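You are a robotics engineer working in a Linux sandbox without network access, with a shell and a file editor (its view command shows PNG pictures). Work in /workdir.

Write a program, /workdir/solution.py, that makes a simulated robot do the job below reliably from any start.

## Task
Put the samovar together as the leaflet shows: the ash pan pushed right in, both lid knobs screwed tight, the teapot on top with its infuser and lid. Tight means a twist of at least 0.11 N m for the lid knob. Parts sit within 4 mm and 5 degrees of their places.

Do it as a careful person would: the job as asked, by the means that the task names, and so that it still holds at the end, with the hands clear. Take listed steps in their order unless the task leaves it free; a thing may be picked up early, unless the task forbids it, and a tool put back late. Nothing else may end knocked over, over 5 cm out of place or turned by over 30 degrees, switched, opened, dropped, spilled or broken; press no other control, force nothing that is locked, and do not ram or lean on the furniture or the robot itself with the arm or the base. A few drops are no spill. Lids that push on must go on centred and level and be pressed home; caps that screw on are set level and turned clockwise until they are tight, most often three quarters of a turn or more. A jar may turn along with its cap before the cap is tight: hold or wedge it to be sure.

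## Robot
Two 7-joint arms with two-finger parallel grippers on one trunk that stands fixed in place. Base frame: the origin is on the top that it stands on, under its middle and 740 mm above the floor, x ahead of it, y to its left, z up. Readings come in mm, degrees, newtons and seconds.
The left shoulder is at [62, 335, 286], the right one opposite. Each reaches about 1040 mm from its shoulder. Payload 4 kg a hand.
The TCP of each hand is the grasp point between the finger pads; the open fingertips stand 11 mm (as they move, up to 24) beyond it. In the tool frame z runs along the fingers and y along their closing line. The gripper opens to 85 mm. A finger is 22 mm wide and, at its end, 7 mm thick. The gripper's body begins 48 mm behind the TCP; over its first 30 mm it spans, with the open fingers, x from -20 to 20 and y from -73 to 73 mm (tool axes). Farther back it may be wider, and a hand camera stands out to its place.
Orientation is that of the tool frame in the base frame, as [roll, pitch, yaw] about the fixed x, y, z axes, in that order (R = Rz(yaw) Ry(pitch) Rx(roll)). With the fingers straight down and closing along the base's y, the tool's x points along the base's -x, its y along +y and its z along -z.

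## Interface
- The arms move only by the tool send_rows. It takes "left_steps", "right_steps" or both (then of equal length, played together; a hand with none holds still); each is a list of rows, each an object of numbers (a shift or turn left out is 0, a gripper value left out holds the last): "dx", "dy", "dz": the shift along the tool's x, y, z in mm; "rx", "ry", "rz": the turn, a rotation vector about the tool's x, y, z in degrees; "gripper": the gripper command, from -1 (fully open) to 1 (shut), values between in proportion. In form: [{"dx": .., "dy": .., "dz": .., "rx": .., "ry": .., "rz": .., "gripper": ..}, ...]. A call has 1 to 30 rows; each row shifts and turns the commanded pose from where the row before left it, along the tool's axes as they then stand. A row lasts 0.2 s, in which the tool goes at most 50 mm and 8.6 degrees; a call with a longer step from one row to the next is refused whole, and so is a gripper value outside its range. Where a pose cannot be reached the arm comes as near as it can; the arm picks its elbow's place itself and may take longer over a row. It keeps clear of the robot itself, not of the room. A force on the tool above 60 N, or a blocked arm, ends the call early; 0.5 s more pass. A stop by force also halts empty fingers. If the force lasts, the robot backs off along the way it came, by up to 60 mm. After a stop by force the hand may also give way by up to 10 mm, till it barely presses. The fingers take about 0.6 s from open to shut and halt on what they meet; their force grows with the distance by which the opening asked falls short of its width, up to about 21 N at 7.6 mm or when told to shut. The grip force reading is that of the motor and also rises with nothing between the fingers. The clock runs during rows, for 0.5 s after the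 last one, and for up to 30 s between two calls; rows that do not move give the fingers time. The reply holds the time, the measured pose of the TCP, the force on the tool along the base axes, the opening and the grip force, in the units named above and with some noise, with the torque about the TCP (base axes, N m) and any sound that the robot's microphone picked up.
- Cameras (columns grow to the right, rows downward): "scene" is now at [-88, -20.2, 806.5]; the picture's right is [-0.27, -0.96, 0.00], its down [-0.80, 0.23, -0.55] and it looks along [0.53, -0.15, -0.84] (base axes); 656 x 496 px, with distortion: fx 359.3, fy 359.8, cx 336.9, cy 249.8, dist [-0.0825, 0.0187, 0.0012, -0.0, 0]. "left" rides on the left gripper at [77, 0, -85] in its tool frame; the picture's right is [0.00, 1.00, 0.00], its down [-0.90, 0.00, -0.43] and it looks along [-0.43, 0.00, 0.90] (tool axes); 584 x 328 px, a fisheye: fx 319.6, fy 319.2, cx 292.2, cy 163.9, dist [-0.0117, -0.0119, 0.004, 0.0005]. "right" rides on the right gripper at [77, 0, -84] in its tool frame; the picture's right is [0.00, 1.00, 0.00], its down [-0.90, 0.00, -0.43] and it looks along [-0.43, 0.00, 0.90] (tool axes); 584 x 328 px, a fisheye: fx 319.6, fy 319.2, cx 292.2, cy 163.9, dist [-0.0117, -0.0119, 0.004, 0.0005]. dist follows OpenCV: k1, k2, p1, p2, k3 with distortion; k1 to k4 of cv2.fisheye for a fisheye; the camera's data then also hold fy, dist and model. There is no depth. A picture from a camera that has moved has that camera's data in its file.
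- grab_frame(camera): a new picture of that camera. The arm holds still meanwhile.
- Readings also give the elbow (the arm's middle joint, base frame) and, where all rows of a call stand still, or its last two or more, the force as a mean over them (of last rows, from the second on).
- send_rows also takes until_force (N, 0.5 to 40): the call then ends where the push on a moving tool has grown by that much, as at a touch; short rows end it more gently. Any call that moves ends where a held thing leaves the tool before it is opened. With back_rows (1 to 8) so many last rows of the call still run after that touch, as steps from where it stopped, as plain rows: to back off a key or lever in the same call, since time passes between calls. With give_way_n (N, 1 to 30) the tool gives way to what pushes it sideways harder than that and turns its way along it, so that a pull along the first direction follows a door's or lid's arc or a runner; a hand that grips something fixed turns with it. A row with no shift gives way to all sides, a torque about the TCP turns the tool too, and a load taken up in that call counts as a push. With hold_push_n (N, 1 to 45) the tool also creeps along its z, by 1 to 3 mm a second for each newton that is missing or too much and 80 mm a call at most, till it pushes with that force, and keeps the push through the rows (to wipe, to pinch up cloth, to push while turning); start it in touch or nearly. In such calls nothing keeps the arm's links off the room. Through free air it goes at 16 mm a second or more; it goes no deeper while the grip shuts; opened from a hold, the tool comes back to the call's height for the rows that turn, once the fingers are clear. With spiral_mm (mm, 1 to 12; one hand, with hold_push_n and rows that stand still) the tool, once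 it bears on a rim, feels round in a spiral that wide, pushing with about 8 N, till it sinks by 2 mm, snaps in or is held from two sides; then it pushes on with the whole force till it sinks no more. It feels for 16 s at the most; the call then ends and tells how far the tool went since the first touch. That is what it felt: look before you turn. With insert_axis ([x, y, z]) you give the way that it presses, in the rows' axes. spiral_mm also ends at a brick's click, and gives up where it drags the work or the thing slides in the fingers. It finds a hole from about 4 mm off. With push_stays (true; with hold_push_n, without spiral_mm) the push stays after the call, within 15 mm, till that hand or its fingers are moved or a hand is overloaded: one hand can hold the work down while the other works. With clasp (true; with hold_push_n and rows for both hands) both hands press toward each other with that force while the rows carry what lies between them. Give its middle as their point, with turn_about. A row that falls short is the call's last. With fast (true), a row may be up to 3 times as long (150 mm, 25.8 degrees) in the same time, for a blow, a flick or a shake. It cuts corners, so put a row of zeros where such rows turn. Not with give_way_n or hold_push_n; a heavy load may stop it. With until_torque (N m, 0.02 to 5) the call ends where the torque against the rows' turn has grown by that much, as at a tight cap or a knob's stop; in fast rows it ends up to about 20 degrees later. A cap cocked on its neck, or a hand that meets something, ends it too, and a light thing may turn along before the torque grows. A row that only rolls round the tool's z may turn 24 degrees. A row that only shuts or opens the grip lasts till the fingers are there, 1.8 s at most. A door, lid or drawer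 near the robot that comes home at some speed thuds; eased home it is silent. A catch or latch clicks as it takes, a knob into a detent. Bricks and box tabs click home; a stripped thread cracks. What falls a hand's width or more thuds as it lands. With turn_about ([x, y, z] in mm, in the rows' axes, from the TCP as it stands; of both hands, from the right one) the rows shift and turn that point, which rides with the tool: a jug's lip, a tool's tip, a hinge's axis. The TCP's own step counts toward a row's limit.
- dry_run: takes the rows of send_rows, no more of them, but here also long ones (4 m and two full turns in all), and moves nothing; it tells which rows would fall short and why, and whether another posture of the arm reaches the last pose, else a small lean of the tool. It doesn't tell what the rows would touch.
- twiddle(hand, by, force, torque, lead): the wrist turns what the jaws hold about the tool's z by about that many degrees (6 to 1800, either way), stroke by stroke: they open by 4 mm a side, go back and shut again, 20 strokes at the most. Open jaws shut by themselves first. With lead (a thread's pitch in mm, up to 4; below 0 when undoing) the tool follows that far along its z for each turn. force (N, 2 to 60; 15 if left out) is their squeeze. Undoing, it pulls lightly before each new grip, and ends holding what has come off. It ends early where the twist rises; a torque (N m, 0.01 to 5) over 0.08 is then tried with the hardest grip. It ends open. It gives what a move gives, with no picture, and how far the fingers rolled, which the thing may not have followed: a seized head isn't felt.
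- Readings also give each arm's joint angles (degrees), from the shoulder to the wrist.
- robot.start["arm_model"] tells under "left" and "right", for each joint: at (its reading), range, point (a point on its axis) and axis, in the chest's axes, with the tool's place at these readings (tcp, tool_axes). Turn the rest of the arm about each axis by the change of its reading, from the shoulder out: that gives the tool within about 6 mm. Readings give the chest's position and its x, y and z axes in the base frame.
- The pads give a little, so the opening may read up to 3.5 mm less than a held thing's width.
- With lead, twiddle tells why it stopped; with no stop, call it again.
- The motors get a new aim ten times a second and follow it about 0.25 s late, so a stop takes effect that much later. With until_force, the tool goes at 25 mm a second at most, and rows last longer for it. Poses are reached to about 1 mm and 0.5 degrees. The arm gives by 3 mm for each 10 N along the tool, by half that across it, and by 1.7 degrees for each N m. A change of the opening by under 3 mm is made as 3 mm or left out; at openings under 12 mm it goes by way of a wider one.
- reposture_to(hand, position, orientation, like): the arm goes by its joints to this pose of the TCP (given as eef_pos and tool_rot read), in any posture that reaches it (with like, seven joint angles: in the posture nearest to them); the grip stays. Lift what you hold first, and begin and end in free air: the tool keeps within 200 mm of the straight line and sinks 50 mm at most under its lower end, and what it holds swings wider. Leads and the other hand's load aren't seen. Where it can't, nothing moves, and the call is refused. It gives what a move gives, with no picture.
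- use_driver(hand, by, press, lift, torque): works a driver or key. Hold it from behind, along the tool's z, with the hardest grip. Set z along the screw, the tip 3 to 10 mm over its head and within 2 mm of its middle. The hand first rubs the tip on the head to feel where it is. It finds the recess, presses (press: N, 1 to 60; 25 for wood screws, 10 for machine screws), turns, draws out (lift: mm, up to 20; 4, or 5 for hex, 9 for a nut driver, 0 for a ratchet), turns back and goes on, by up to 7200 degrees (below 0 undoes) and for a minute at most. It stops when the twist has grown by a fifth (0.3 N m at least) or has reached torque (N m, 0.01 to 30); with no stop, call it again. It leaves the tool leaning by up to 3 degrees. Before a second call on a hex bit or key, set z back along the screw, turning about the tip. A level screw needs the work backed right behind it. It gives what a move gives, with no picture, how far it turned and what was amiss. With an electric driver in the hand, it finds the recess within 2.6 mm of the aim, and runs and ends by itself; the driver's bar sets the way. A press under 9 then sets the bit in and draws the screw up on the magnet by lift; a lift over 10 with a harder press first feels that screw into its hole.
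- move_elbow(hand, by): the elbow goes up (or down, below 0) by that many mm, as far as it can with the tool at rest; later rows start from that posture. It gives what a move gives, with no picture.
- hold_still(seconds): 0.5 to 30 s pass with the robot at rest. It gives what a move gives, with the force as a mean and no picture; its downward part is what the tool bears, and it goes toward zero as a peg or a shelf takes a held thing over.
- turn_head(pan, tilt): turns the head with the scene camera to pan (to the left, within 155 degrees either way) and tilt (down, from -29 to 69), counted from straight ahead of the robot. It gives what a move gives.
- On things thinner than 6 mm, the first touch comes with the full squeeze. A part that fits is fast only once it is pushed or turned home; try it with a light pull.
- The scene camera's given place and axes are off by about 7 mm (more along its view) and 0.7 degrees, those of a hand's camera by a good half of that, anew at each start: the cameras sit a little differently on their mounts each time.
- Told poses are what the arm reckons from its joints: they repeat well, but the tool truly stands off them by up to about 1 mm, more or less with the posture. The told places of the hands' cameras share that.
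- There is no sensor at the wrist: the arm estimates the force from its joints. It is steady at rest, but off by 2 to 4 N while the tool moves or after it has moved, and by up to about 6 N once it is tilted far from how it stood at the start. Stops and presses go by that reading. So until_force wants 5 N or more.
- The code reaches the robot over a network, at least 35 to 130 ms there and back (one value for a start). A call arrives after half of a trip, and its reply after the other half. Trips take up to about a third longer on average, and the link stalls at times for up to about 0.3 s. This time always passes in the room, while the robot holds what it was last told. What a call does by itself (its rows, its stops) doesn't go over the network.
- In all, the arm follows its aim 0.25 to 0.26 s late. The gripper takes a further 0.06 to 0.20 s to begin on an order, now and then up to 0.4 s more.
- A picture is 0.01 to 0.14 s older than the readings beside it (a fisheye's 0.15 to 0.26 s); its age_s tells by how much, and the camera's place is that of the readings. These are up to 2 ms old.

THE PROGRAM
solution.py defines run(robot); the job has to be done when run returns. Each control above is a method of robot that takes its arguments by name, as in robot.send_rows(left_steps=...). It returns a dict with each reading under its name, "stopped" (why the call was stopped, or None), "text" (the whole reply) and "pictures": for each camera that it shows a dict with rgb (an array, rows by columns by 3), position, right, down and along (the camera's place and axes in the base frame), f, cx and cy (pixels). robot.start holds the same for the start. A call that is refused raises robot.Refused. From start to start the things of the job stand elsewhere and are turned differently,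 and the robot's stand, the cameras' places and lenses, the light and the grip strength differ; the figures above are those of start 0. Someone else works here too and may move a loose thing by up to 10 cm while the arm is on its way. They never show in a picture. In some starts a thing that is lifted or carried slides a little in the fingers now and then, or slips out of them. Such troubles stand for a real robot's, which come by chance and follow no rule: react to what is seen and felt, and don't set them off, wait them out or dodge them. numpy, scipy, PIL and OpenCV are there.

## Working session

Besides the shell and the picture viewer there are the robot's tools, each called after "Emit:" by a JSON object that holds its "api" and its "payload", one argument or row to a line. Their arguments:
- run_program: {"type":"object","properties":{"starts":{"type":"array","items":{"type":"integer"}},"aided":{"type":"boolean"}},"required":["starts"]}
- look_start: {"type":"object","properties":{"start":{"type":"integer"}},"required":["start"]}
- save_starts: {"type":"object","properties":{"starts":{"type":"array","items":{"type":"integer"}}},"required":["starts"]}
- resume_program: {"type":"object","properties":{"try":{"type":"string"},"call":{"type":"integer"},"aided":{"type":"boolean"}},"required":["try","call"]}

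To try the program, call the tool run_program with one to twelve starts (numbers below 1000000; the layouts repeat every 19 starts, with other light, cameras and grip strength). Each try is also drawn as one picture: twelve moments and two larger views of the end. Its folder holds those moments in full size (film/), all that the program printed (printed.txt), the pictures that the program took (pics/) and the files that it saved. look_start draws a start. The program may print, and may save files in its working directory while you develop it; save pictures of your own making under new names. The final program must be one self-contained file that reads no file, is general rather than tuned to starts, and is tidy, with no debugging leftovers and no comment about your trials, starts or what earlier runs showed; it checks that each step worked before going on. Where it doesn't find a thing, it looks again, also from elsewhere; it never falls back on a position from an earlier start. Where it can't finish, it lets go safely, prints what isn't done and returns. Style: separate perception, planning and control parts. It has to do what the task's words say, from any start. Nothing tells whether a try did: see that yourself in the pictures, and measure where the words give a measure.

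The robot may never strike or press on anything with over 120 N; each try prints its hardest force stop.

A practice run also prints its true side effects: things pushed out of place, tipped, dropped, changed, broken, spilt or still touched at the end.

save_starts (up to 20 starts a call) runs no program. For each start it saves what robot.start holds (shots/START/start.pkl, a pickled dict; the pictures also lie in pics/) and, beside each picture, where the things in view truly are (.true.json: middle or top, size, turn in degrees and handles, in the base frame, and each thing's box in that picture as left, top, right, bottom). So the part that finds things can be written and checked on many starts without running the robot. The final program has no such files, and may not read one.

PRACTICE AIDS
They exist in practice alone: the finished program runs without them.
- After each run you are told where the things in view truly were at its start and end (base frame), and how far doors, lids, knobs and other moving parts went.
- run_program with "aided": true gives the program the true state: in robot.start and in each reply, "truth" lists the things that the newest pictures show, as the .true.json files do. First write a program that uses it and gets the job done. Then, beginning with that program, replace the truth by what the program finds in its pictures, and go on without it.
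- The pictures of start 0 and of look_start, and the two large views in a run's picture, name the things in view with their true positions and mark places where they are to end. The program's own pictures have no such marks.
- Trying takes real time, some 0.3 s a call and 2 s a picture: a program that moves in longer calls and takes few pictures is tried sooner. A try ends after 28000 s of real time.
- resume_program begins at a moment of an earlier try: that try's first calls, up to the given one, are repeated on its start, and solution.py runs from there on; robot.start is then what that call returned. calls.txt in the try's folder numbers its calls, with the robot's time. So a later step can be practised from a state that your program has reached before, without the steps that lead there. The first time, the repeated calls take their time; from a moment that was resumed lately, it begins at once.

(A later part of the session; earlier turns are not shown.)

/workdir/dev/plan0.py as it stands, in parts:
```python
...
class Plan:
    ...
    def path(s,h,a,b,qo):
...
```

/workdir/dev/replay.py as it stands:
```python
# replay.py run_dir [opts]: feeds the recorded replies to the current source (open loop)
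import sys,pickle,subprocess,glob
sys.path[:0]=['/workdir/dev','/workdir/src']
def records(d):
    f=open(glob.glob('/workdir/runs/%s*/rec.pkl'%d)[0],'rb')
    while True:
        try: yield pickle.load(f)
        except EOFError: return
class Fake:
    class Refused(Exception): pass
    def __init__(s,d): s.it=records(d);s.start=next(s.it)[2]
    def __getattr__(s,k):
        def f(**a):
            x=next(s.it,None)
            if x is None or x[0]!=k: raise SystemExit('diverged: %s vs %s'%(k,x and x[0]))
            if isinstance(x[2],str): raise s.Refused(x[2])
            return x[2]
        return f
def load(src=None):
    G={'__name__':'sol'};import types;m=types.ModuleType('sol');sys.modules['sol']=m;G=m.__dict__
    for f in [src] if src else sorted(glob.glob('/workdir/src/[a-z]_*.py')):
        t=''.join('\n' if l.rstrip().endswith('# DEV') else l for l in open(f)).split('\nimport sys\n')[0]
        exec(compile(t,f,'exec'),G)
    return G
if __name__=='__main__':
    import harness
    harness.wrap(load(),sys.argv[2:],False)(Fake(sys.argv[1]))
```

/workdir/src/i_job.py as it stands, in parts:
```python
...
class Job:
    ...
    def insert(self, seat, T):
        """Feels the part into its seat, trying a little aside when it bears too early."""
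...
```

Emit:
{"api": "run_program", "payload": {
  "starts": [8,11],
  "aided": true
}}

```text
start 8: the program ran to its end; ended at 374 s after 259 calls; force stops 0; side effects: st ash pan is still touched; picture: runs/018_start8/film.png
truly, at the start (base frame, mm): samovar boiler middle [324.0, 82.0, 90.0], turned 41.0 degrees; ash pan middle [505.0, 77.0, 14.0], turned -45.0 degrees; tap handle middle [333.0, -284.0, 24.0], turned 103.0 degrees; charcoal insert middle [343.0, -86.0, 51.0], turned 74.0 degrees; boiler lid middle [126.0, -138.0, 16.0], turned -105.0 degrees; teapot ring middle [470.0, 252.0, 16.0], turned -10.0 degrees; enamel teapot middle [626.0, 421.0, 36.0], turned 3.0 degrees; tea infuser middle [561.0, 171.0, 26.0], turned -3.0 degrees; teapot lid middle [800.0, 300.0, 16.0], turned 62.0 degrees; lid knob middle [361.0, -237.0, 11.0], turned 159.0 degrees; lid knob middle [485.0, -167.0, 11.0], turned -70.0 degrees; small parts block middle [362.0, -171.0, 15.0], turned 44.0 degrees; samovar leaflet middle [341.0, 510.0, 133.0], turned 48.0 degrees
truly, at the end (base frame, mm): samovar boiler middle [321.0, 169.0, 90.0], turned 29.0 degrees; ash pan middle [262.0, 97.0, 88.0], turned -53.0 degrees; tap handle middle [333.0, -284.0, 24.0], turned 103.0 degrees; charcoal insert middle [343.0, -86.0, 51.0], turned 74.0 degrees; boiler lid middle [126.0, -138.0, 16.0], turned -105.0 degrees; enamel teapot middle [626.0, 421.0, 36.0], turned 3.0 degrees; tea infuser middle [561.0, 171.0, 26.0], turned -3.0 degrees; teapot lid middle [800.0, 300.0, 16.0], turned 62.0 degrees; lid knob middle [361.0, -237.0, 11.0], turned 159.0 degrees; lid knob middle [485.0, -167.0, 11.0], turned -70.0 degrees; small parts block middle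 [362.0, -171.0, 15.0], turned 44.0 degrees; samovar leaflet middle [341.0, 510.0, 133.0], turned 48.0 degrees
n fingers pan [ 0.61 -0.38 -0.08 -0.12 -0.42  0.34] px 0.88 0.96/0.80/0.94 op 14.1 <pan est-true [ 0.2 -1.3  0.1] yaw 0.0 tilt 0.1/0>
[197 t273 c50]   samovar moved [ 11.81  11.89 -90.28] 0.30/0.79/0.96 <boiler est-true [ 6.3 58.3 -0. ] yaw -90.2 tilt 0.0/0>
pan: the samovar stands elsewhere
[200 t276 c50]   in fingers pan [ 0.8  -0.49  0.26 -0.23 -0.41  0.1 ] px 1.26 0.97/0.83/0.96 op 14.1 <pan est-true [ 0.9 -1.4  0.4] yaw 0.1 tilt 0.2/0>
[202 t280 c50]     send right at [530.4 -30.1  28.6] err [0.2 0.1 4.9] F [-1.2  0.5  1.5] op 14.1  stopped in row 10 (right hand): the force on the tool changed by as mu 
[207 t283 c50]   measure pan [499.8   0.1  13.9] 1.00/0.84/0.93 1.00/0.79/0.92 <pan est-true [-0.2 -0.9 -0.1] yaw -0.1 tilt 0.0/0>
[207 t283 c50] STATE pan
[208 t283 c52] TAKE pan right seat lean -30 w 14 cost 80 [ 15.  57.   0.  63. -27.  78. -51.] [ 52.  33. -38. 129.  93.  39.  53.]
[213 t297 c52]   review right changed ['teapot 7'] missing []
[215 t300 c52]     send right at [537.5 -36.4  53.2] err [-0.   0.6  0.1] F [-0.4 -1.2 -0.2] op 28.5   
[216 t300 c52]   measure pan [501.3  -0.6  13.9] 0.99/0.78/0.92 0.72/0.77/0.94 <pan est-true [ 1.3 -1.6 -0.1] yaw 0.0 tilt 0.0/0>
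[218 t302 c52]     send right at [527.3 -26.6  28.7] err [-0.5  0.5 -0.2] F [-0.8 -0.3  1.7] op 28.5   
pan: the samovar is not where it was
pan: reposture_to was refused: it found no way there; nothing moved
[236 t339 c57]     send right at [198.2 101.7  42.5] err [-3.2  3.1 18.4] F [-0.6 -0.4  0.9] op 14.1  stopped in row 3 (right hand): the force on the tool changed by as muc 
[241 t342 c57]   measure pan [162.8 130.5  13.9] 0.80/0.79/0.93 0.97/0.81/0.90 <pan est-true [ 0.8 -1.5 -0.1] yaw -0.3 tilt 0.0/0>
[241 t342 c57] STATE pan
[242 t342 c60] TAKE pan right seat lean -30 w 14 cost 75 [ 49.  39.  -0. 105. -40.  50. -50.] [ 65.  29. -20. 129.  91.  29.  52.]
[247 t349 c60]     send right at [206.7 102.1  52.5] err [-0.2 -0.3 -0.6] F [0.8 0.7 0.3] op 28.5   
[248 t349 c60]   measure pan [163.2 130.3  13.9] 1.00/0.68/0.90 0.71/0.73/0.90 <pan est-true [ 1.2 -1.7 -0.1] yaw -0.3 tilt 0.0/0>
[250 t351 c60]     send right at [194.4 110.3  28.7] err [-0.5  0.  -0.2] F [-0.6  0.4 -0.4] op 28.5   
[259 t374 c64]   samovar moved [-8.61  1.34 79.92] 0.19/0.78/0.96 <boiler est-true [ 1.5  0.9 -0. ] yaw -0.3 tilt 0.0/0>
pan: the samovar stands elsewhere
the pan could not be fitted
Not done: pan, handle, insert, lid, knob 1, knob 2, ring, teapot, infuser, potlid
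[259 t374 c64] END real 698 s

start 11: the program ran to its end; ended at 295 s after 169 calls; force stops 0; side effects: st lid knob1 is still touched; picture: runs/018_start11/film.png
truly, at the start (base frame, mm): samovar boiler middle [421.0, 38.0, 90.0], turned 139.0 degrees; ash pan middle [504.0, 187.0, 14.0], turned 28.0 degrees; tap handle middle [335.0, -107.0, 24.0], turned 172.0 degrees; charcoal insert middle [172.0, 135.0, 51.0], turned 79.0 degrees; boiler lid middle [106.0, -140.0, 16.0], turned 112.0 degrees; teapot ring middle [258.0, 170.0, 16.0], turned -177.0 degrees; enamel teapot middle [598.0, 431.0, 36.0], turned 139.0 degrees; tea infuser middle [647.0, 277.0, 26.0], turned 170.0 degrees; teapot lid middle [816.0, 236.0, 16.0], turned -3.0 degrees; lid knob middle [347.0, -255.0, 27.0], turned -54.0 degrees; lid knob middle [475.0, -145.0, 11.0], turned -115.0 degrees; samovar leaflet middle [274.0, 537.0, 133.0], turned 26.0 degrees; small parts block middle [356.0, -215.0, 15.0], turned 57.0 degrees
truly, at the end (base frame, mm): samovar boiler middle [417.0, 33.0, 90.0], turned 139.0 degrees; tap handle middle [476.0, -18.0, 90.0], turned 139.0 degrees; charcoal insert middle [385.0, 61.0, 141.0], turned 53.0 degrees; boiler lid middle [386.0, 62.0, 170.0], turned 138.0 degrees; teapot ring middle [258.0, 170.0, 16.0], turned -177.0 degrees; tea infuser middle [647.0, 277.0, 26.0], turned 170.0 degrees; teapot lid middle [816.0, 236.0, 16.0], turned -3.0 degrees; lid knob middle [347.0, -255.0, 27.0], turned -54.0 degrees; lid knob middle [475.0, -144.0, 81.0], turned -171.0 degrees; small parts block middle [356.0, -215.0, 15.0], turned 57.0 degrees
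 0.83/0.92/0.92 op 54.4 <lid est-true [-0.5  0.4 -0.3] yaw 0.8 tilt 0.0/0>
[142 t257 c37]   in fingers lid [-0.55  0.02  0.05  0.    0.04  0.58] px 0.20 0.83/0.84/0.85 op 54.4 <lid est-true [-0.8  0.4 -0.3] yaw 0.4 tilt 0.4/0>
[142 t257 c37]   samovar moved [ 0.93 -1.57  0.09] 0.12/0.77/0.60 <boiler est-true [-0.2  1.2 -0. ] yaw -0.3 tilt 0.0/0>
[144 t259 c37]   in fingers lid [-0.16  0.24  0.3  -0.07 -0.05  0.6 ] px 0.66 0.84/0.77/0.82 op 54.4 <lid est-true [ 0.4  0.1 -0.7] yaw 0.4 tilt 0.2/0>
[144 t259 c38]   samovar moved [ 0.  0. -0.] 0.08/0.76/0.67 <boiler est-true [-0.2  1.2 -0. ] yaw -0.3 tilt 0.0/0>
[146 t262 c38]     send left at [384.8  61.9 207.6] err [-0.1  0.2 -0.3] F [-0.3 -0.6 -0.7] op 54.4   
[147 t263 c38]     send left at [384.9  62.1 195.7] err [ 0.   0.4 -0.2] F [ 0.7 -0.4 -0.2] op 54.4   
[148 t265 c38]     send left at [385.3  61.8 191.7] err [0.4 0.1 2.8] F [-1.3  0.1  0.8] op 54.4  stopped in row 5 (left hand): the force on the tool changed by as much 
[148 t265 c38]   inserted lid short -0.2
[153 t268 c38]   samovar moved [ 0.  0. -0.] 0.06/0.80/0.94 <boiler est-true [-0.2  1.2 -0. ] yaw -0.3 tilt 0.0/0>
[153 t268 c38]   inspect lid True off [-0.42 -0.42 -0.54 -0.13 -0.05 -0.98] 0.89/0.85/0.89 0.96/0.88/0.93 <lid est-true [-0.2 -0.1 -0.5] yaw -0.3 tilt 0.1/0>
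[153 t268 c38] STATE knob 1
[154 t268 c39] TAKE knob 1 left table [ 233. -104.] lean 75 w 21.4 cost 102 [ 39.  50.  -0.  70. -17.  57. -96.] [ 131.   77.   50.   89.   19.   63. -125.]
[162 t289 c40]     send left at [ 481.2 -127.3   54.1] err [-0.4  0.2 -0.6] F [ 0.1 -1.2  1.3] op 35.5   
[163 t289 c40]   measure knob 1 [ 475.7 -142.2   13.1] 1.00/0.53/0.92 1.00/0.84/0.95 <knob 1 est-true [0.7 2.8 2.1] yaw - tilt 88.4/90>
[165 t291 c40]     send left at [ 479.7 -134.    30.7] err [-0.1 -0.6  0.1] F [-0.6 -0.2  2.9] op 35.5   
[167 t292 c40]   in fingers knob 1 [-1.16  0.19  2.92 -0.07 -2.07 -0.18] px 1.27 0.92/0.92/0.94 op 22.1 <knob 1 est-true [0.8 2.7 2.1] yaw - tilt 88.4/90>
knob 1: the left arm finds no free way
knob 1: the left arm finds no free way
knob 1: the left arm finds no free way
knob 1: the left arm finds no free way
knob 1: the left arm finds no free way
knob 1: the left arm finds no free way
knob 1: the left arm finds no free way
knob 1: the left arm finds no free way
knob 1: the left arm finds no free way
knob 1: the left arm finds no free way
the knob 1 could not be fitted
Not done: knob 1, knob 2, ring, teapot, infuser, potlid
[169 t295 c69] END real 563 s
```

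```bash
cd /workdir && cut -c1-175 runs/018_start11/printed.txt | head -105
```

```text
[0 t0 c4] room [1320.  864.] drawings 5.0 [290. 537.] <leaflet est-true [15.4  0.1  3.9] yaw -0.0 tilt 0.0/0> <boiler est-true [18.8 10.   0. ] yaw 0.0 tilt 0.0/0>
[12 t38 c8] mount left [-3.45  1.74 -6.5  -0.4  -0.05 -0.06] [np.float64(0.79), np.float64(0.77), np.float64(0.8), np.float64(0.84)] <boiler est-true [-0.5  0.5 -0. ] yaw 0.0 
[23 t72 c11] mount right [-5.28 -4.64 -7.98 -0.41 -0.28 -0.08] [np.float64(0.74), np.float64(0.81), np.float64(0.83), np.float64(0.73)] <boiler est-true [-0.6 -0.5 -0. ] yaw -
[25 t77 c12] mount scene [ 5.82  3.75 -9.   -0.83  0.35 -0.11]
[25 t77 c17] room [1304.  864.] drawings 8.4 [278. 521.] <leaflet est-true [  4.1 -15.2   3.9] yaw 3.0 tilt 0.0/0> <boiler est-true [-0.6 -0.5 -0. ] yaw -0.1 tilt 0.0/0>
[25 t77 c20]   review scene changed ['block new', 'teapot new', 'ring new', 'pan new', 'potlid new', 'insert new', 'infuser new', 'handle new', 'knob 1 new', 'knob 2 new'] mis
[25 t77 c24] mount scene [ 8.68  4.79 -6.29 -0.79  0.16 -0.15]
[25 t77 c25]   review scene changed ['lid new', 'teapot new', 'potlid new'] missing []
[25 t77 c25] STATE pan
[26 t77 c27] TAKE pan left seat lean -30 w 14 cost 62 [32. 60.  0. 55. 15. 91. 27.] [  2.  46.   0.  84. -24.  71. -38.]
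[31 t103 c28]     send left at [527.2 142.4  52.8] err [-0.4  0.9 -0.3] F [-0.3 -1.7  3.4] op 28.1   
[32 t103 c28]   measure pan [503.6 187.2  13.9] 0.98/0.82/0.94 0.70/0.75/0.96 <pan est-true [-0.4  0.2 -0.1] yaw 0.1 tilt 0.0/0>
[34 t105 c28]     send left at [521.1 154.5  28.3] err [-0.1  0.4 -0.6] F [ 0.2 -1.8  1.4] op 28.1   
[40 t114 c28]   samovar moved [ 0.37 -0.47  0.08] 0.18/0.86/0.91 <boiler est-true [-0.5  0.1 -0. ] yaw 0.0 tilt 0.0/0>
[43 t119 c29]   samovar moved [-0.02  0.18 -0.7 ] 0.94/0.77/0.95 <boiler est-true [-1.  -0.4 -0. ] yaw -0.7 tilt 0.0/0>
[45 t123 c29]     send right at [341.9  12.9 166.3] err [ 0.1 -0.1  0.4] F [ 0.4 -1.1  0.3] op 27.6   
[48 t126 c29]   samovar moved [0. 0. 0.] 0.03/0.44/0.68 <boiler est-true [-1.   0.6 -0. ] yaw -0.7 tilt 0.0/0>
[50 t130 c29]     send left at [490.7 180.   45.1] err [1.9 2.  0.4] F [2.4 6.1 2.9] op 13.9   
[51 t131 c29]     send left at [487.3 177.   45.3] err [4.5 5.7 1.1] F [ 6.2 10.9  2. ] op 13.9   
[52 t133 c29]     send left at [472.5 160.3  45.4] err [4.2 5.4 1.2] F [ 5.4 10.3  1.7] op 13.9   
[53 t135 c29]     send left at [460.  145.8  45. ] err [4.9 5.7 0.8] F [ 5.5 11.5  1.1] op 13.9   
[54 t138 c29]     send left at [449.8 134.2  44.5] err [15.4 17.2  0.3] F [ 0.6 -0.4  1.6] op 13.9  stopped in row 15 (left hand): the force on the tool changed by as muc 
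[55 t139 c29]   pan short 0.6
[62 t146 c29]   samovar moved [-0.9   1.84  0.28] 0.33/0.85/0.88 <boiler est-true [-0.8 -1.1 -0. ] yaw -0.4 tilt 0.0/0>
[62 t146 c29]   inspect pan True off [ 0.05 -1.51  0.45  0.18 -0.32  0.28] 0.51/0.71/0.96 0.71/0.68/0.94 <pan est-true [-0.9 -0.5  0.1] yaw -0.1 tilt 0.4/0>
[62 t146 c29] STATE handle
[63 t146 c29] TAKE handle left seat lean 0 w 29.3 cost 20 [ 58.  38.  -0.  87.   0.  55. -47.] [40. 39. -0. 78.  0. 63.  1.]
[69 t158 c31]   review left changed ['knob 2 19'] missing []
[71 t162 c31]     send left at [ 334.7 -106.7   80.4] err [-0.3 -0.1  0. ] F [-1.8  0.4  3.4] op 43.2   
[72 t162 c31]   measure handle [ 335.  -106.8   23.1] 1.00/0.79/0.95 1.00/0.76/0.94 <handle est-true [ 0.   0.2 -0.9] yaw -0.6 tilt 0.0/0>
[74 t165 c31]     send left at [ 335.4 -107.    51.8] err [ 0.4 -0.2 -0.6] F [0.3 0.5 3.1] op 43.2   
[76 t166 c31]   in fingers handle [-0.39 -0.02  0.67  0.1  -2.68 -0.16] px 1.15 0.88/0.66/0.96 op 30.0 <handle est-true [-0.   1.  -0.9] yaw -0.6 tilt 0.0/1>
[81 t174 c32]   in fingers handle [-5.48 -0.1   6.71  0.13  1.78 -0.22] px 1.03 0.91/0.70/0.88 op 30.0 <handle est-true [ 0.4  0.3 -1. ] yaw -0.5 tilt 0.2/1>
[81 t174 c32]   samovar moved [ 0.27 -1.5   0.15] 0.22/0.88/0.95 <boiler est-true [ 0.1  0.3 -0. ] yaw -0.3 tilt 0.0/0>
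[83 t175 c32]   in fingers handle [-2.9  -0.21  3.58  0.3   0.4  -0.13] px 0.78 0.91/0.74/0.87 op 30.0 <handle est-true [-0.3  0.6 -0.6] yaw -0.5 tilt 0.2/1>
[83 t175 c32]   samovar moved [ 0.19  0.3  -0.01] 0.19/0.86/0.97 <boiler est-true [-0.3  0.2 -0. ] yaw -0.3 tilt 0.0/0>
[85 t178 c32]     send left at [475.2 -18.7 132.2] err [-0.4 -0.2 -0.5] F [0.2 0.8 3.5] op 30.0   
[86 t179 c32]     send left at [475.7 -17.9 122.3] err [ 0.1  0.6 -0.4] F [0.1 0.  2.7] op 30.0   
[87 t181 c32]     send left at [475.6 -18.1 118.2] err [0.  0.4 2.5] F [ 0.2 -0.1  6.1] op 30.0   
[87 t181 c32]   inserted handle short -0.5
[92 t184 c32]   samovar moved [-0.32 -0.23  0.1 ] 0.49/0.87/0.98 <boiler est-true [ 0.1  0.2 -0. ] yaw -0.2 tilt 0.0/0>
[92 t184 c32]   inspect handle True off [ 1.68 -0.09 -1.99  0.07 -0.99 -0.08] 0.94/0.79/0.91 0.96/0.83/0.94 <handle est-true [-1.1  0.8 -2.5] yaw -0.3 tilt 1.0/0>
[92 t184 c32] STATE insert
[93 t184 c33] TAKE insert right seat lean 0 w 45 cost 25 [76. 29.  0. 91. -0. 60. 89.] [50. 28.  0. 68. -0. 85. 89.]
[101 t203 c34]     send right at [172.5 134.4 142.4] err [ 0.3 -0.6 -0.2] F [ 0.8 -0.4  0.2] op 59.2   
[102 t203 c34]   measure insert [171.8 134.3  51. ] 1.00/0.80/0.87 1.00/0.89/0.94 <insert est-true [-0.2 -0.7  0. ] yaw - tilt 0.0/0>
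[104 t205 c34]     send right at [171.6 134.3 114.1] err [-0.3 -0.1 -0.5] F [ 0.5 -1.9  0.4] op 59.2   
[106 t207 c34]   in fingers insert [ 0.44 -0.3  -0.25 -0.21 -0.06 -0.  ] px 0.42 0.96/0.89/0.97 op 44.9 <insert est-true [-0.2 -0.8 -0. ] yaw - tilt 0.0/0>
[111 t213 c34]   in fingers insert [ 0.28 -0.21 -0.62 -0.2  -0.31 -0.  ] px 0.58 0.96/0.76/0.93 op 44.9 <insert est-true [-0.2 -0.3  0. ] yaw - tilt 0.2/0>
[111 t213 c34]   samovar moved [-0.59  0.71 -0.26] 0.81/0.83/0.95 <boiler est-true [-0.  -0.8 -0. ] yaw -0.4 tilt 0.0/0>
[113 t214 c34]   in fingers insert [ 0.4  -0.9   0.4  -0.14 -0.27 -0.  ] px 1.10 0.96/0.72/0.93 op 44.9 <insert est-true [ 0.8 -0.1  0.4] yaw - tilt 0.2/0>
[113 t214 c35]   samovar moved [ 0.64  1.03 -0.56] 0.80/0.82/0.95 <boiler est-true [-1.4 -1.5 -0. ] yaw -1.0 tilt 0.0/0>
[115 t217 c35]     send right at [384.   60.2 287.8] err [-0.1  0.4 -0.5] F [ 0.2 -0.6 -1.2] op 44.9   
[116 t221 c35]     send right at [383.7  59.9 208.9] err [-0.4  0.1  0.6] F [ 0.1 -1.8 -1.4] op 44.9   
[117 t223 c35]     send right at [383.9  60.2 204.5] err [-0.2  0.4  3.2] F [-0.2 -2.   2.6] op 44.9   
[117 t223 c35]   inserted insert short 0.2
[122 t227 c35]   samovar moved [-0.11 -0.79  0.58] 0.87/0.83/0.94 <boiler est-true [-0.5 -0.7 -0. ] yaw -0.4 tilt 0.0/0>
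[122 t227 c35]   inspect insert True off [-0.04  1.71 -0.31  0.25  0.36  0.  ] 0.76/0.78/0.98 0.81/0.80/0.94 <insert est-true [-0.4 -0.8 -0.1] yaw - tilt 0.4/0>
[122 t227 c35] STATE lid
[123 t227 c36] TAKE lid left seat lean 0 w 55.3 cost 20 [84. 35. -0. 97.  0. 48. 89.] [ 40.  19.   0.  96.  -0.  65. 107.]
[131 t245 c36]     send left at [ 105.9 -138.7   65.3] err [ 0.2  0.3 -0.5] F [-0.1 -0.5  3.3] op 69.6   
[132 t245 c37]   measure lid [ 105.6 -138.9   15.7] 1.00/0.91/0.96 0.94/0.86/0.96 <lid est-true [-0.4  1.1 -0.3] yaw 0.8 tilt 0.0/0>
[134 t247 c37]     send left at [ 105.4 -138.8   37.7] err [-0.2  0.1 -0.1] F [ 1.1 -1.1  1.8] op 69.6   
[136 t249 c37]   in fingers lid [-0.47  0.03  0.02 -0.08 -0.03  0.25] px 0.77 0.83/0.92/0.92 op 54.4 <lid est-true [-0.5  0.4 -0.3] yaw 0.8 tilt 0.0/0>
[142 t257 c37]   in fingers lid [-0.55  0.02  0.05  0.    0.04  0.58] px 0.20 0.83/0.84/0.85 op 54.4 <lid est-true [-0.8  0.4 -0.3] yaw 0.4 tilt 0.4/0>
[142 t257 c37]   samovar moved [ 0.93 -1.57  0.09] 0.12/0.77/0.60 <boiler est-true [-0.2  1.2 -0. ] yaw -0.3 tilt 0.0/0>
[144 t259 c37]   in fingers lid [-0.16  0.24  0.3  -0.07 -0.05  0.6 ] px 0.66 0.84/0.77/0.82 op 54.4 <lid est-true [ 0.4  0.1 -0.7] yaw 0.4 tilt 0.2/0>
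[144 t259 c38]   samovar moved [ 0.  0. -0.] 0.08/0.76/0.67 <boiler est-true [-0.2  1.2 -0. ] yaw -0.3 tilt 0.0/0>
[146 t262 c38]     send left at [384.8  61.9 207.6] err [-0.1  0.2 -0.3] F [-0.3 -0.6 -0.7] op 54.4   
[147 t263 c38]     send left at [384.9  62.1 195.7] err [ 0.   0.4 -0.2] F [ 0.7 -0.4 -0.2] op 54.4   
[148 t265 c38]     send left at [385.3  61.8 191.7] err [0.4 0.1 2.8] F [-1.3  0.1  0.8] op 54.4  stopped in row 5 (left hand): the force on the tool changed by as much 
[148 t265 c38]   inserted lid short -0.2
[153 t268 c38]   samovar moved [ 0.  0. -0.] 0.06/0.80/0.94 <boiler est-true [-0.2  1.2 -0. ] yaw -0.3 tilt 0.0/0>
[153 t268 c38]   inspect lid True off [-0.42 -0.42 -0.54 -0.13 -0.05 -0.98] 0.89/0.85/0.89 0.96/0.88/0.93 <lid est-true [-0.2 -0.1 -0.5] yaw -0.3 tilt 0.1/0>
[153 t268 c38] STATE knob 1
[154 t268 c39] TAKE knob 1 left table [ 233. -104.] lean 75 w 21.4 cost 102 [ 39.  50.  -0.  70. -17.  57. -96.] [ 131.   77.   50.   89.   19.   63. -125.]
[162 t289 c40]     send left at [ 481.2 -127.3   54.1] err [-0.4  0.2 -0.6] F [ 0.1 -1.2  1.3] op 35.5   
[163 t289 c40]   measure knob 1 [ 475.7 -142.2   13.1] 1.00/0.53/0.92 1.00/0.84/0.95 <knob 1 est-true [0.7 2.8 2.1] yaw - tilt 88.4/90>
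[165 t291 c40]     send left at [ 479.7 -134.    30.7] err [-0.1 -0.6  0.1] F [-0.6 -0.2  2.9] op 35.5   
[167 t292 c40]   in fingers knob 1 [-1.16  0.19  2.92 -0.07 -2.07 -0.18] px 1.27 0.92/0.92/0.94 op 22.1 <knob 1 est-true [0.8 2.7 2.1] yaw - tilt 88.4/90>
knob 1: the left arm finds no free way
knob 1: the left arm finds no free way
knob 1: the left arm finds no free way
knob 1: the left arm finds no free way
knob 1: the left arm finds no free way
knob 1: the left arm finds no free way
knob 1: the left arm finds no free way
knob 1: the left arm finds no free way
knob 1: the left arm finds no free way
knob 1: the left arm finds no free way
the knob 1 could not be fitted
Not done: knob 1, knob 2, ring, teapot, infuser, potlid
[169 t295 c69] END real 563 s
```

```bash
cd /workdir && grep -v "send " runs/018_start8/printed.txt | cut -c1-175 | head -50; du -sh runs/018*; df -h . | tail -1
```

```text
[0 t0 c4] room [1280.  856.] drawings 9.8 [341. 527.] <leaflet est-true [-0.2 17.   3.9] yaw -4.0 tilt 0.0/0> <boiler est-true [-8.5  3.  -0. ] yaw -0.5 tilt 0.0/0>
[11 t36 c7] mount left [-0.19 -2.64  4.58 -0.22  0.56 -0.45] [np.float64(0.47), np.float64(0.82), np.float64(0.79), np.float64(0.83)] <boiler est-true [ 0.4  0.1 -0. ] yaw 0.1
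[23 t71 c11] mount right [-0.64 -2.54 -3.07 -0.15  0.39 -0.39] [np.float64(0.85), np.float64(0.75), np.float64(0.74), np.float64(0.82)] <boiler est-true [ 1.6 -0.4 -0. ] yaw -
[26 t77 c12] mount scene [ 16.97  -5.47 -12.7    0.21  -0.82  -0.04]
[26 t77 c17] room [1320.  872.] drawings 9.6 [345. 521.] <leaflet est-true [ 3.5 11.4  3.9] yaw -2.0 tilt 0.0/0> <boiler est-true [ 1.6 -0.4 -0. ] yaw -0.2 tilt 0.0/0>
[26 t77 c20]   review scene changed ['block new', 'teapot new', 'insert new', 'ring new', 'potlid new', 'knob 1 new', 'infuser new', 'handle new', 'knob 2 new'] missing ['pan'
[26 t77 c25]   review left changed ['teapot 12', 'ring 8', 'potlid 10', 'infuser 7'] missing ['pan']
[26 t77 c25]   review right changed [] missing ['pan']
[26 t77 c26]   review left changed [] missing ['pan']
[26 t77 c27]   review right changed ['potlid 6', 'pan new'] missing []
[26 t77 c28] mount scene [ 8.22 -3.04 -2.86  0.36 -0.25  0.43]
[26 t77 c29]   review scene changed ['block new', 'potlid new', 'knob 2 new'] missing []
[26 t77 c29] STATE pan
[27 t77 c31] TAKE pan right table [500. -54.] lean 0 w 14 cost 20 [42. 46. -0. 74.  0. 59.  2.] [32. 40. -0. 88.  0. 52. 58.]
[34 t108 c32]   measure pan [506.1  76.   13.9] 1.00/0.72/0.96 1.00/0.75/0.95 <pan est-true [ 1.1 -1.  -0.1] yaw -0.1 tilt 0.0/0>
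[38 t111 c32]   in fingers pan [-0.05  0.09 -0.41 -0.28  0.08 -0.03] px 0.49 0.94/0.75/0.94 op 14.1 <pan est-true [ 0.8 -0.7 -0.1] yaw -0.2 tilt 0.0/0>
[42 t117 c32]   in fingers pan [ 0.39 -0.32 -0.29 -0.29  0.21 -0.06] px 1.26 0.94/0.77/0.94 op 14.1 <pan est-true [ 0.9 -0.4  0.2] yaw 0.1 tilt 0.1/0>
[49 t124 c32]   measure pan [499.7 -24.8  13.9] 1.00/0.75/0.96 1.00/0.72/0.97 <pan est-true [-0.3 -0.8 -0.1] yaw 0.1 tilt 0.0/0>
[49 t124 c32] STATE pan
[50 t124 c33] TAKE pan right seat lean 45 w 14 cost 53 [ -1.  45.   0. 108. -65.  52. 145.] [ 14.  54.   0.  78. -41.  76. 137.]
[57 t135 c34]   measure pan [498.7 -24.3  13.9] 1.00/0.79/0.92 1.00/0.81/0.92 <pan est-true [-1.3 -0.3 -0.1] yaw 0.2 tilt 0.0/0>
[61 t138 c34]   in fingers pan [ 0.27  0.01 -0.39  0.18 -0.29 -0.17] px 0.36 0.96/0.82/0.94 op 14.1 <pan est-true [-0.7 -0.3 -0.1] yaw 0.1 tilt 0.1/0>
[66 t144 c34]   in fingers pan [ 0.1  -0.2  -0.29  0.14 -0.39  0.06] px 0.30 0.97/0.80/0.95 op 14.1 <pan est-true [-0.5 -0.8 -0.5] yaw -0.0 tilt 0.2/0>
[66 t144 c34]   samovar moved [-1.3   0.56 -0.03] 0.32/0.85/0.94 <boiler est-true [ 0.3 -0.8 -0. ] yaw -0.2 tilt 0.0/0>
[70 t150 c35]   samovar moved [41.82 39.38 -1.72] 0.81/0.82/0.92 <boiler est-true [-0.6 -8.7 -0. ] yaw 0.0 tilt 0.0/0>
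pan: the samovar stands elsewhere
[75 t159 c35]   in fingers pan [ 0.58  0.05 -0.8   0.11 -0.39 -0.07] px 0.30 0.96/0.84/0.95 op 14.1 <pan est-true [ 0.  -0.8 -0.5] yaw -0.2 tilt 0.1/0>
[82 t166 c36]   measure pan [500.7  -0.8  13.9] 1.00/0.85/0.92 1.00/0.82/0.92 <pan est-true [-0.3 -1.8 -0.1] yaw 0.1 tilt 0.0/0>
[82 t166 c36] STATE pan
[83 t166 c36] TAKE pan right seat lean 45 w 14 cost 42 [  9.  68.   0.  48. -35.  93. 134.] [ 19.  55.   0.  76. -44.  74. 132.]
[89 t172 c38]   measure pan [500.6  -0.9  13.9] 1.00/0.81/0.92 1.00/0.83/0.92 <pan est-true [-0.4 -1.9 -0.1] yaw 0.0 tilt 0.0/0>
[93 t176 c38]   in fingers pan [ 0.72  0.08  0.12 -0.28 -0.53  0.33] px 1.24 0.95/0.85/0.94 op 14.1 <pan est-true [ 0.1 -1.3 -0.1] yaw -0.0 tilt 0.1/0>
[97 t180 c38]   in fingers pan [ 0.75 -0.31 -0.04 -0.24 -0.4   0.42] px 0.57 0.96/0.80/0.95 op 14.1 <pan est-true [-0.4 -1.6 -0.8] yaw 0.1 tilt 0.3/0>
pan: the samovar is not where it was
[100 t183 c39]   in fingers pan [ 0.37 -0.07 -0.04 -0.32 -0.56  0.3 ] px 0.67 0.96/0.84/0.95 op 14.1 <pan est-true [ 0.1 -1.2  0. ] yaw 0.2 tilt 0.2/0>
[107 t190 c39]   measure pan [499.6   0.5  13.9] 1.00/0.83/0.92 1.00/0.81/0.92 <pan est-true [-0.4 -1.5 -0.1] yaw 0.0 tilt 0.0/0>
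[107 t190 c39] STATE pan
[108 t190 c40] TAKE pan right seat lean 45 w 14 cost 41 [  9.  68.   0.  49. -35.  93. 134.] [ 19.  55.   0.  76. -44.  74. 132.]
[114 t195 c40]   measure pan [500.    0.3  13.9] 1.00/0.82/0.91 1.00/0.84/0.93 <pan est-true [ 0.  -1.7 -0.1] yaw 0.1 tilt 0.0/0>
[118 t199 c40]   in fingers pan [ 0.67 -0.21 -0.21 -0.11 -0.55  0.35] px 0.72 0.96/0.84/0.94 op 14.1 <pan est-true [-0.1 -0.9 -0.1] yaw 0.1 tilt 0.1/0>
[122 t203 c41]   in fingers pan [ 0.23 -0.22  0.04 -0.   -0.54  0.55] px 0.50 0.96/0.80/0.95 op 14.1 <pan est-true [ 0.2 -1.5  0.1] yaw 0.1 tilt 0.2/0>
pan: the samovar is not where it was
[125 t206 c42]   in fingers pan [ 0.49 -0.31  0.19  0.   -0.57  0.37] px 0.31 0.96/0.85/0.96 op 14.1 <pan est-true [-0.2 -1.4 -0.3] yaw -0.2 tilt 0.1/0>
[132 t213 c42]   measure pan [500.    0.3  13.9] 1.00/0.83/0.92 1.00/0.80/0.91 <pan est-true [ 0.  -1.7 -0.1] yaw -0.1 tilt 0.0/0>
[132 t213 c42] STATE pan
[133 t213 c43] TAKE pan right seat lean 45 w 14 cost 41 [  9.  68.   0.  49. -35.  93. 134.] [ 19.  55.   0.  76. -44.  74. 132.]
[139 t218 c43]   measure pan [500.3   0.   13.9] 1.00/0.84/0.91 1.00/0.83/0.93 <pan est-true [ 0.3 -2.  -0.1] yaw -0.1 tilt 0.0/0>
[143 t222 c43]   in fingers pan [ 0.68 -0.27  0.05  0.   -0.52  0.2 ] px 0.96 0.96/0.84/0.94 op 14.1 <pan est-true [ 0.5 -0.9 -0.1] yaw -0.0 tilt 0.2/0>
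[147 t226 c43]   in fingers pan [ 0.86 -0.47  0.25  0.19 -0.32  0.5 ] px 0.53 0.96/0.80/0.95 op 14.1 <pan est-true [ 0.8 -1.8 -0. ] yaw -0.0 tilt 0.2/0>
pan: the samovar is not where it was
48M	runs/018_start11
78M	runs/018_start8
/dev/vda        252G  1.8G   80G   3% /
```

```bash
cd /workdir && cat > dev/moves.py <<'E'
# moves.py RUN [name]: truth changes over the recorded calls
import sys;sys.path.insert(0,'/workdir/dev')
from replay import *
import numpy as np
last={};rd=None
for i,(k,a,r) in enumerate(records(sys.argv[1])):
    if isinstance(r,str): continue
    if 'time_s' in r: rd=r
    for t in r.get('truth') or []:
        if len(sys.argv)>2 and sys.argv[2] not in t['name']: continue
        v=np.r_[t['centre'],t['yaw'],t['tilt']]
        L=last.setdefault(t['name'],[])
        if not any(np.abs(v-x).max()<2 for x in L[-(2 if 'knob' in t['name'] else 1):]):
            L.append(v);print(i,k,rd['time_s'],t['name'],v,rd['left_eef_pos'],rd['right_eef_pos'])
E
python3 dev/moves.py 018_start8 'samovar boiler'; grep -v "send " runs/018_start8/printed.txt | cut -c1-175 | sed -n 50,70p
```

```text
0 start 0.0 samovar boiler [324.  82.  90.  41.   0.] [389.5, 245.3, 374.3] [498.6, -336.2, 244.5]
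69 reposture_to 150.5 samovar boiler [329. 144.  90.  39.   0.] [311.2, 162.1, 240.9] [471.9, -23.5, 103.8]
70 grab_frame 150.5 samovar boiler [330. 148.  90.  39.   0.] [311.2, 162.1, 240.9] [471.9, -23.5, 103.8]
71 send_rows 152.6 samovar boiler [331. 157.  90.  39.   0.] [311.4, 162.6, 240.8] [471.9, -23.5, 103.8]
258 reposture_to 373.7 samovar boiler [321. 169.  90.  29.   0.] [325.6, 644.4, 439.0] [232.4, 73.7, 103.7]
pan: the samovar is not where it was
[150 t229 c44]   in fingers pan [ 0.98 -0.42  0.31  0.11 -0.44  0.33] px 0.69 0.96/0.85/0.96 op 14.1 <pan est-true [ 1.  -1.6 -0.6] yaw -0.0 tilt 0.2/0>
[157 t236 c44]   measure pan [499.8   0.4  13.9] 1.00/0.81/0.91 1.00/0.53/0.91 <pan est-true [-0.2 -1.6 -0.1] yaw 0.2 tilt 0.0/0>
[157 t236 c44] STATE pan
[158 t236 c45] TAKE pan right seat lean 45 w 14 cost 42 [  9.  68.   0.  48. -35.  93. 134.] [ 19.  55.   0.  76. -44.  74. 132.]
[164 t241 c46]   measure pan [499.7   0.   13.9] 1.00/0.76/0.91 1.00/0.81/0.92 <pan est-true [-0.3 -2.  -0.1] yaw 0.0 tilt 0.0/0>
[168 t245 c46]   in fingers pan [ 0.65 -0.31 -0.08 -0.41 -0.57  0.21] px 0.81 0.96/0.84/0.95 op 14.1 <pan est-true [ 0.4 -1.2 -0.1] yaw 0.2 tilt 0.4/0>
[172 t249 c46]   in fingers pan [ 0.39 -0.33  0.32 -0.41 -0.68  0.34] px 0.30 0.96/0.80/0.94 op 14.1 <pan est-true [ 0.  -1.1  0.5] yaw 0.3 tilt 0.1/0>
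pan: the samovar is not where it was
[175 t252 c47]   in fingers pan [ 0.33 -0.22  0.05 -0.46 -0.78  0.1 ] px 0.50 0.96/0.85/0.96 op 14.1 <pan est-true [ 0.1 -1.   0.1] yaw 0.7 tilt 0.1/0>
[182 t260 c47]   measure pan [499.    0.5  13.9] 1.00/0.81/0.92 1.00/0.76/0.91 <pan est-true [-1.  -1.5 -0.1] yaw -0.2 tilt 0.0/0>
[182 t260 c47] STATE pan
[183 t260 c48] TAKE pan right seat lean 45 w 14 cost 41 [  9.  68.   0.  49. -35.  92. 134.] [ 19.  55.   0.  76. -44.  74. 132.]
[189 t265 c48]   measure pan [499.3   0.3  13.9] 1.00/0.84/0.92 1.00/0.85/0.93 <pan est-true [-0.7 -1.7 -0.1] yaw -0.3 tilt 0.0/0>
[193 t268 c49]   in fingers pan [ 0.63  0.15 -0.09 -0.2  -0.32  0.32] px 1.06 0.94/0.83/0.92 op 14.1 <pan est-true [ 0.  -0.9 -0.1] yaw -0.1 tilt 0.1/0>
[197 t273 c49]   in fingers pan [ 0.61 -0.38 -0.08 -0.12 -0.42  0.34] px 0.88 0.96/0.80/0.94 op 14.1 <pan est-true [ 0.2 -1.3  0.1] yaw 0.0 tilt 0.1/0>
[197 t273 c50]   samovar moved [ 11.81  11.89 -90.28] 0.30/0.79/0.96 <boiler est-true [ 6.3 58.3 -0. ] yaw -90.2 tilt 0.0/0>
pan: the samovar stands elsewhere
[200 t276 c50]   in fingers pan [ 0.8  -0.49  0.26 -0.23 -0.41  0.1 ] px 1.26 0.97/0.83/0.96 op 14.1 <pan est-true [ 0.9 -1.4  0.4] yaw 0.1 tilt 0.2/0>
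[207 t283 c50]   measure pan [499.8   0.1  13.9] 1.00/0.84/0.93 1.00/0.79/0.92 <pan est-true [-0.2 -0.9 -0.1] yaw -0.1 tilt 0.0/0>
[207 t283 c50] STATE pan
```

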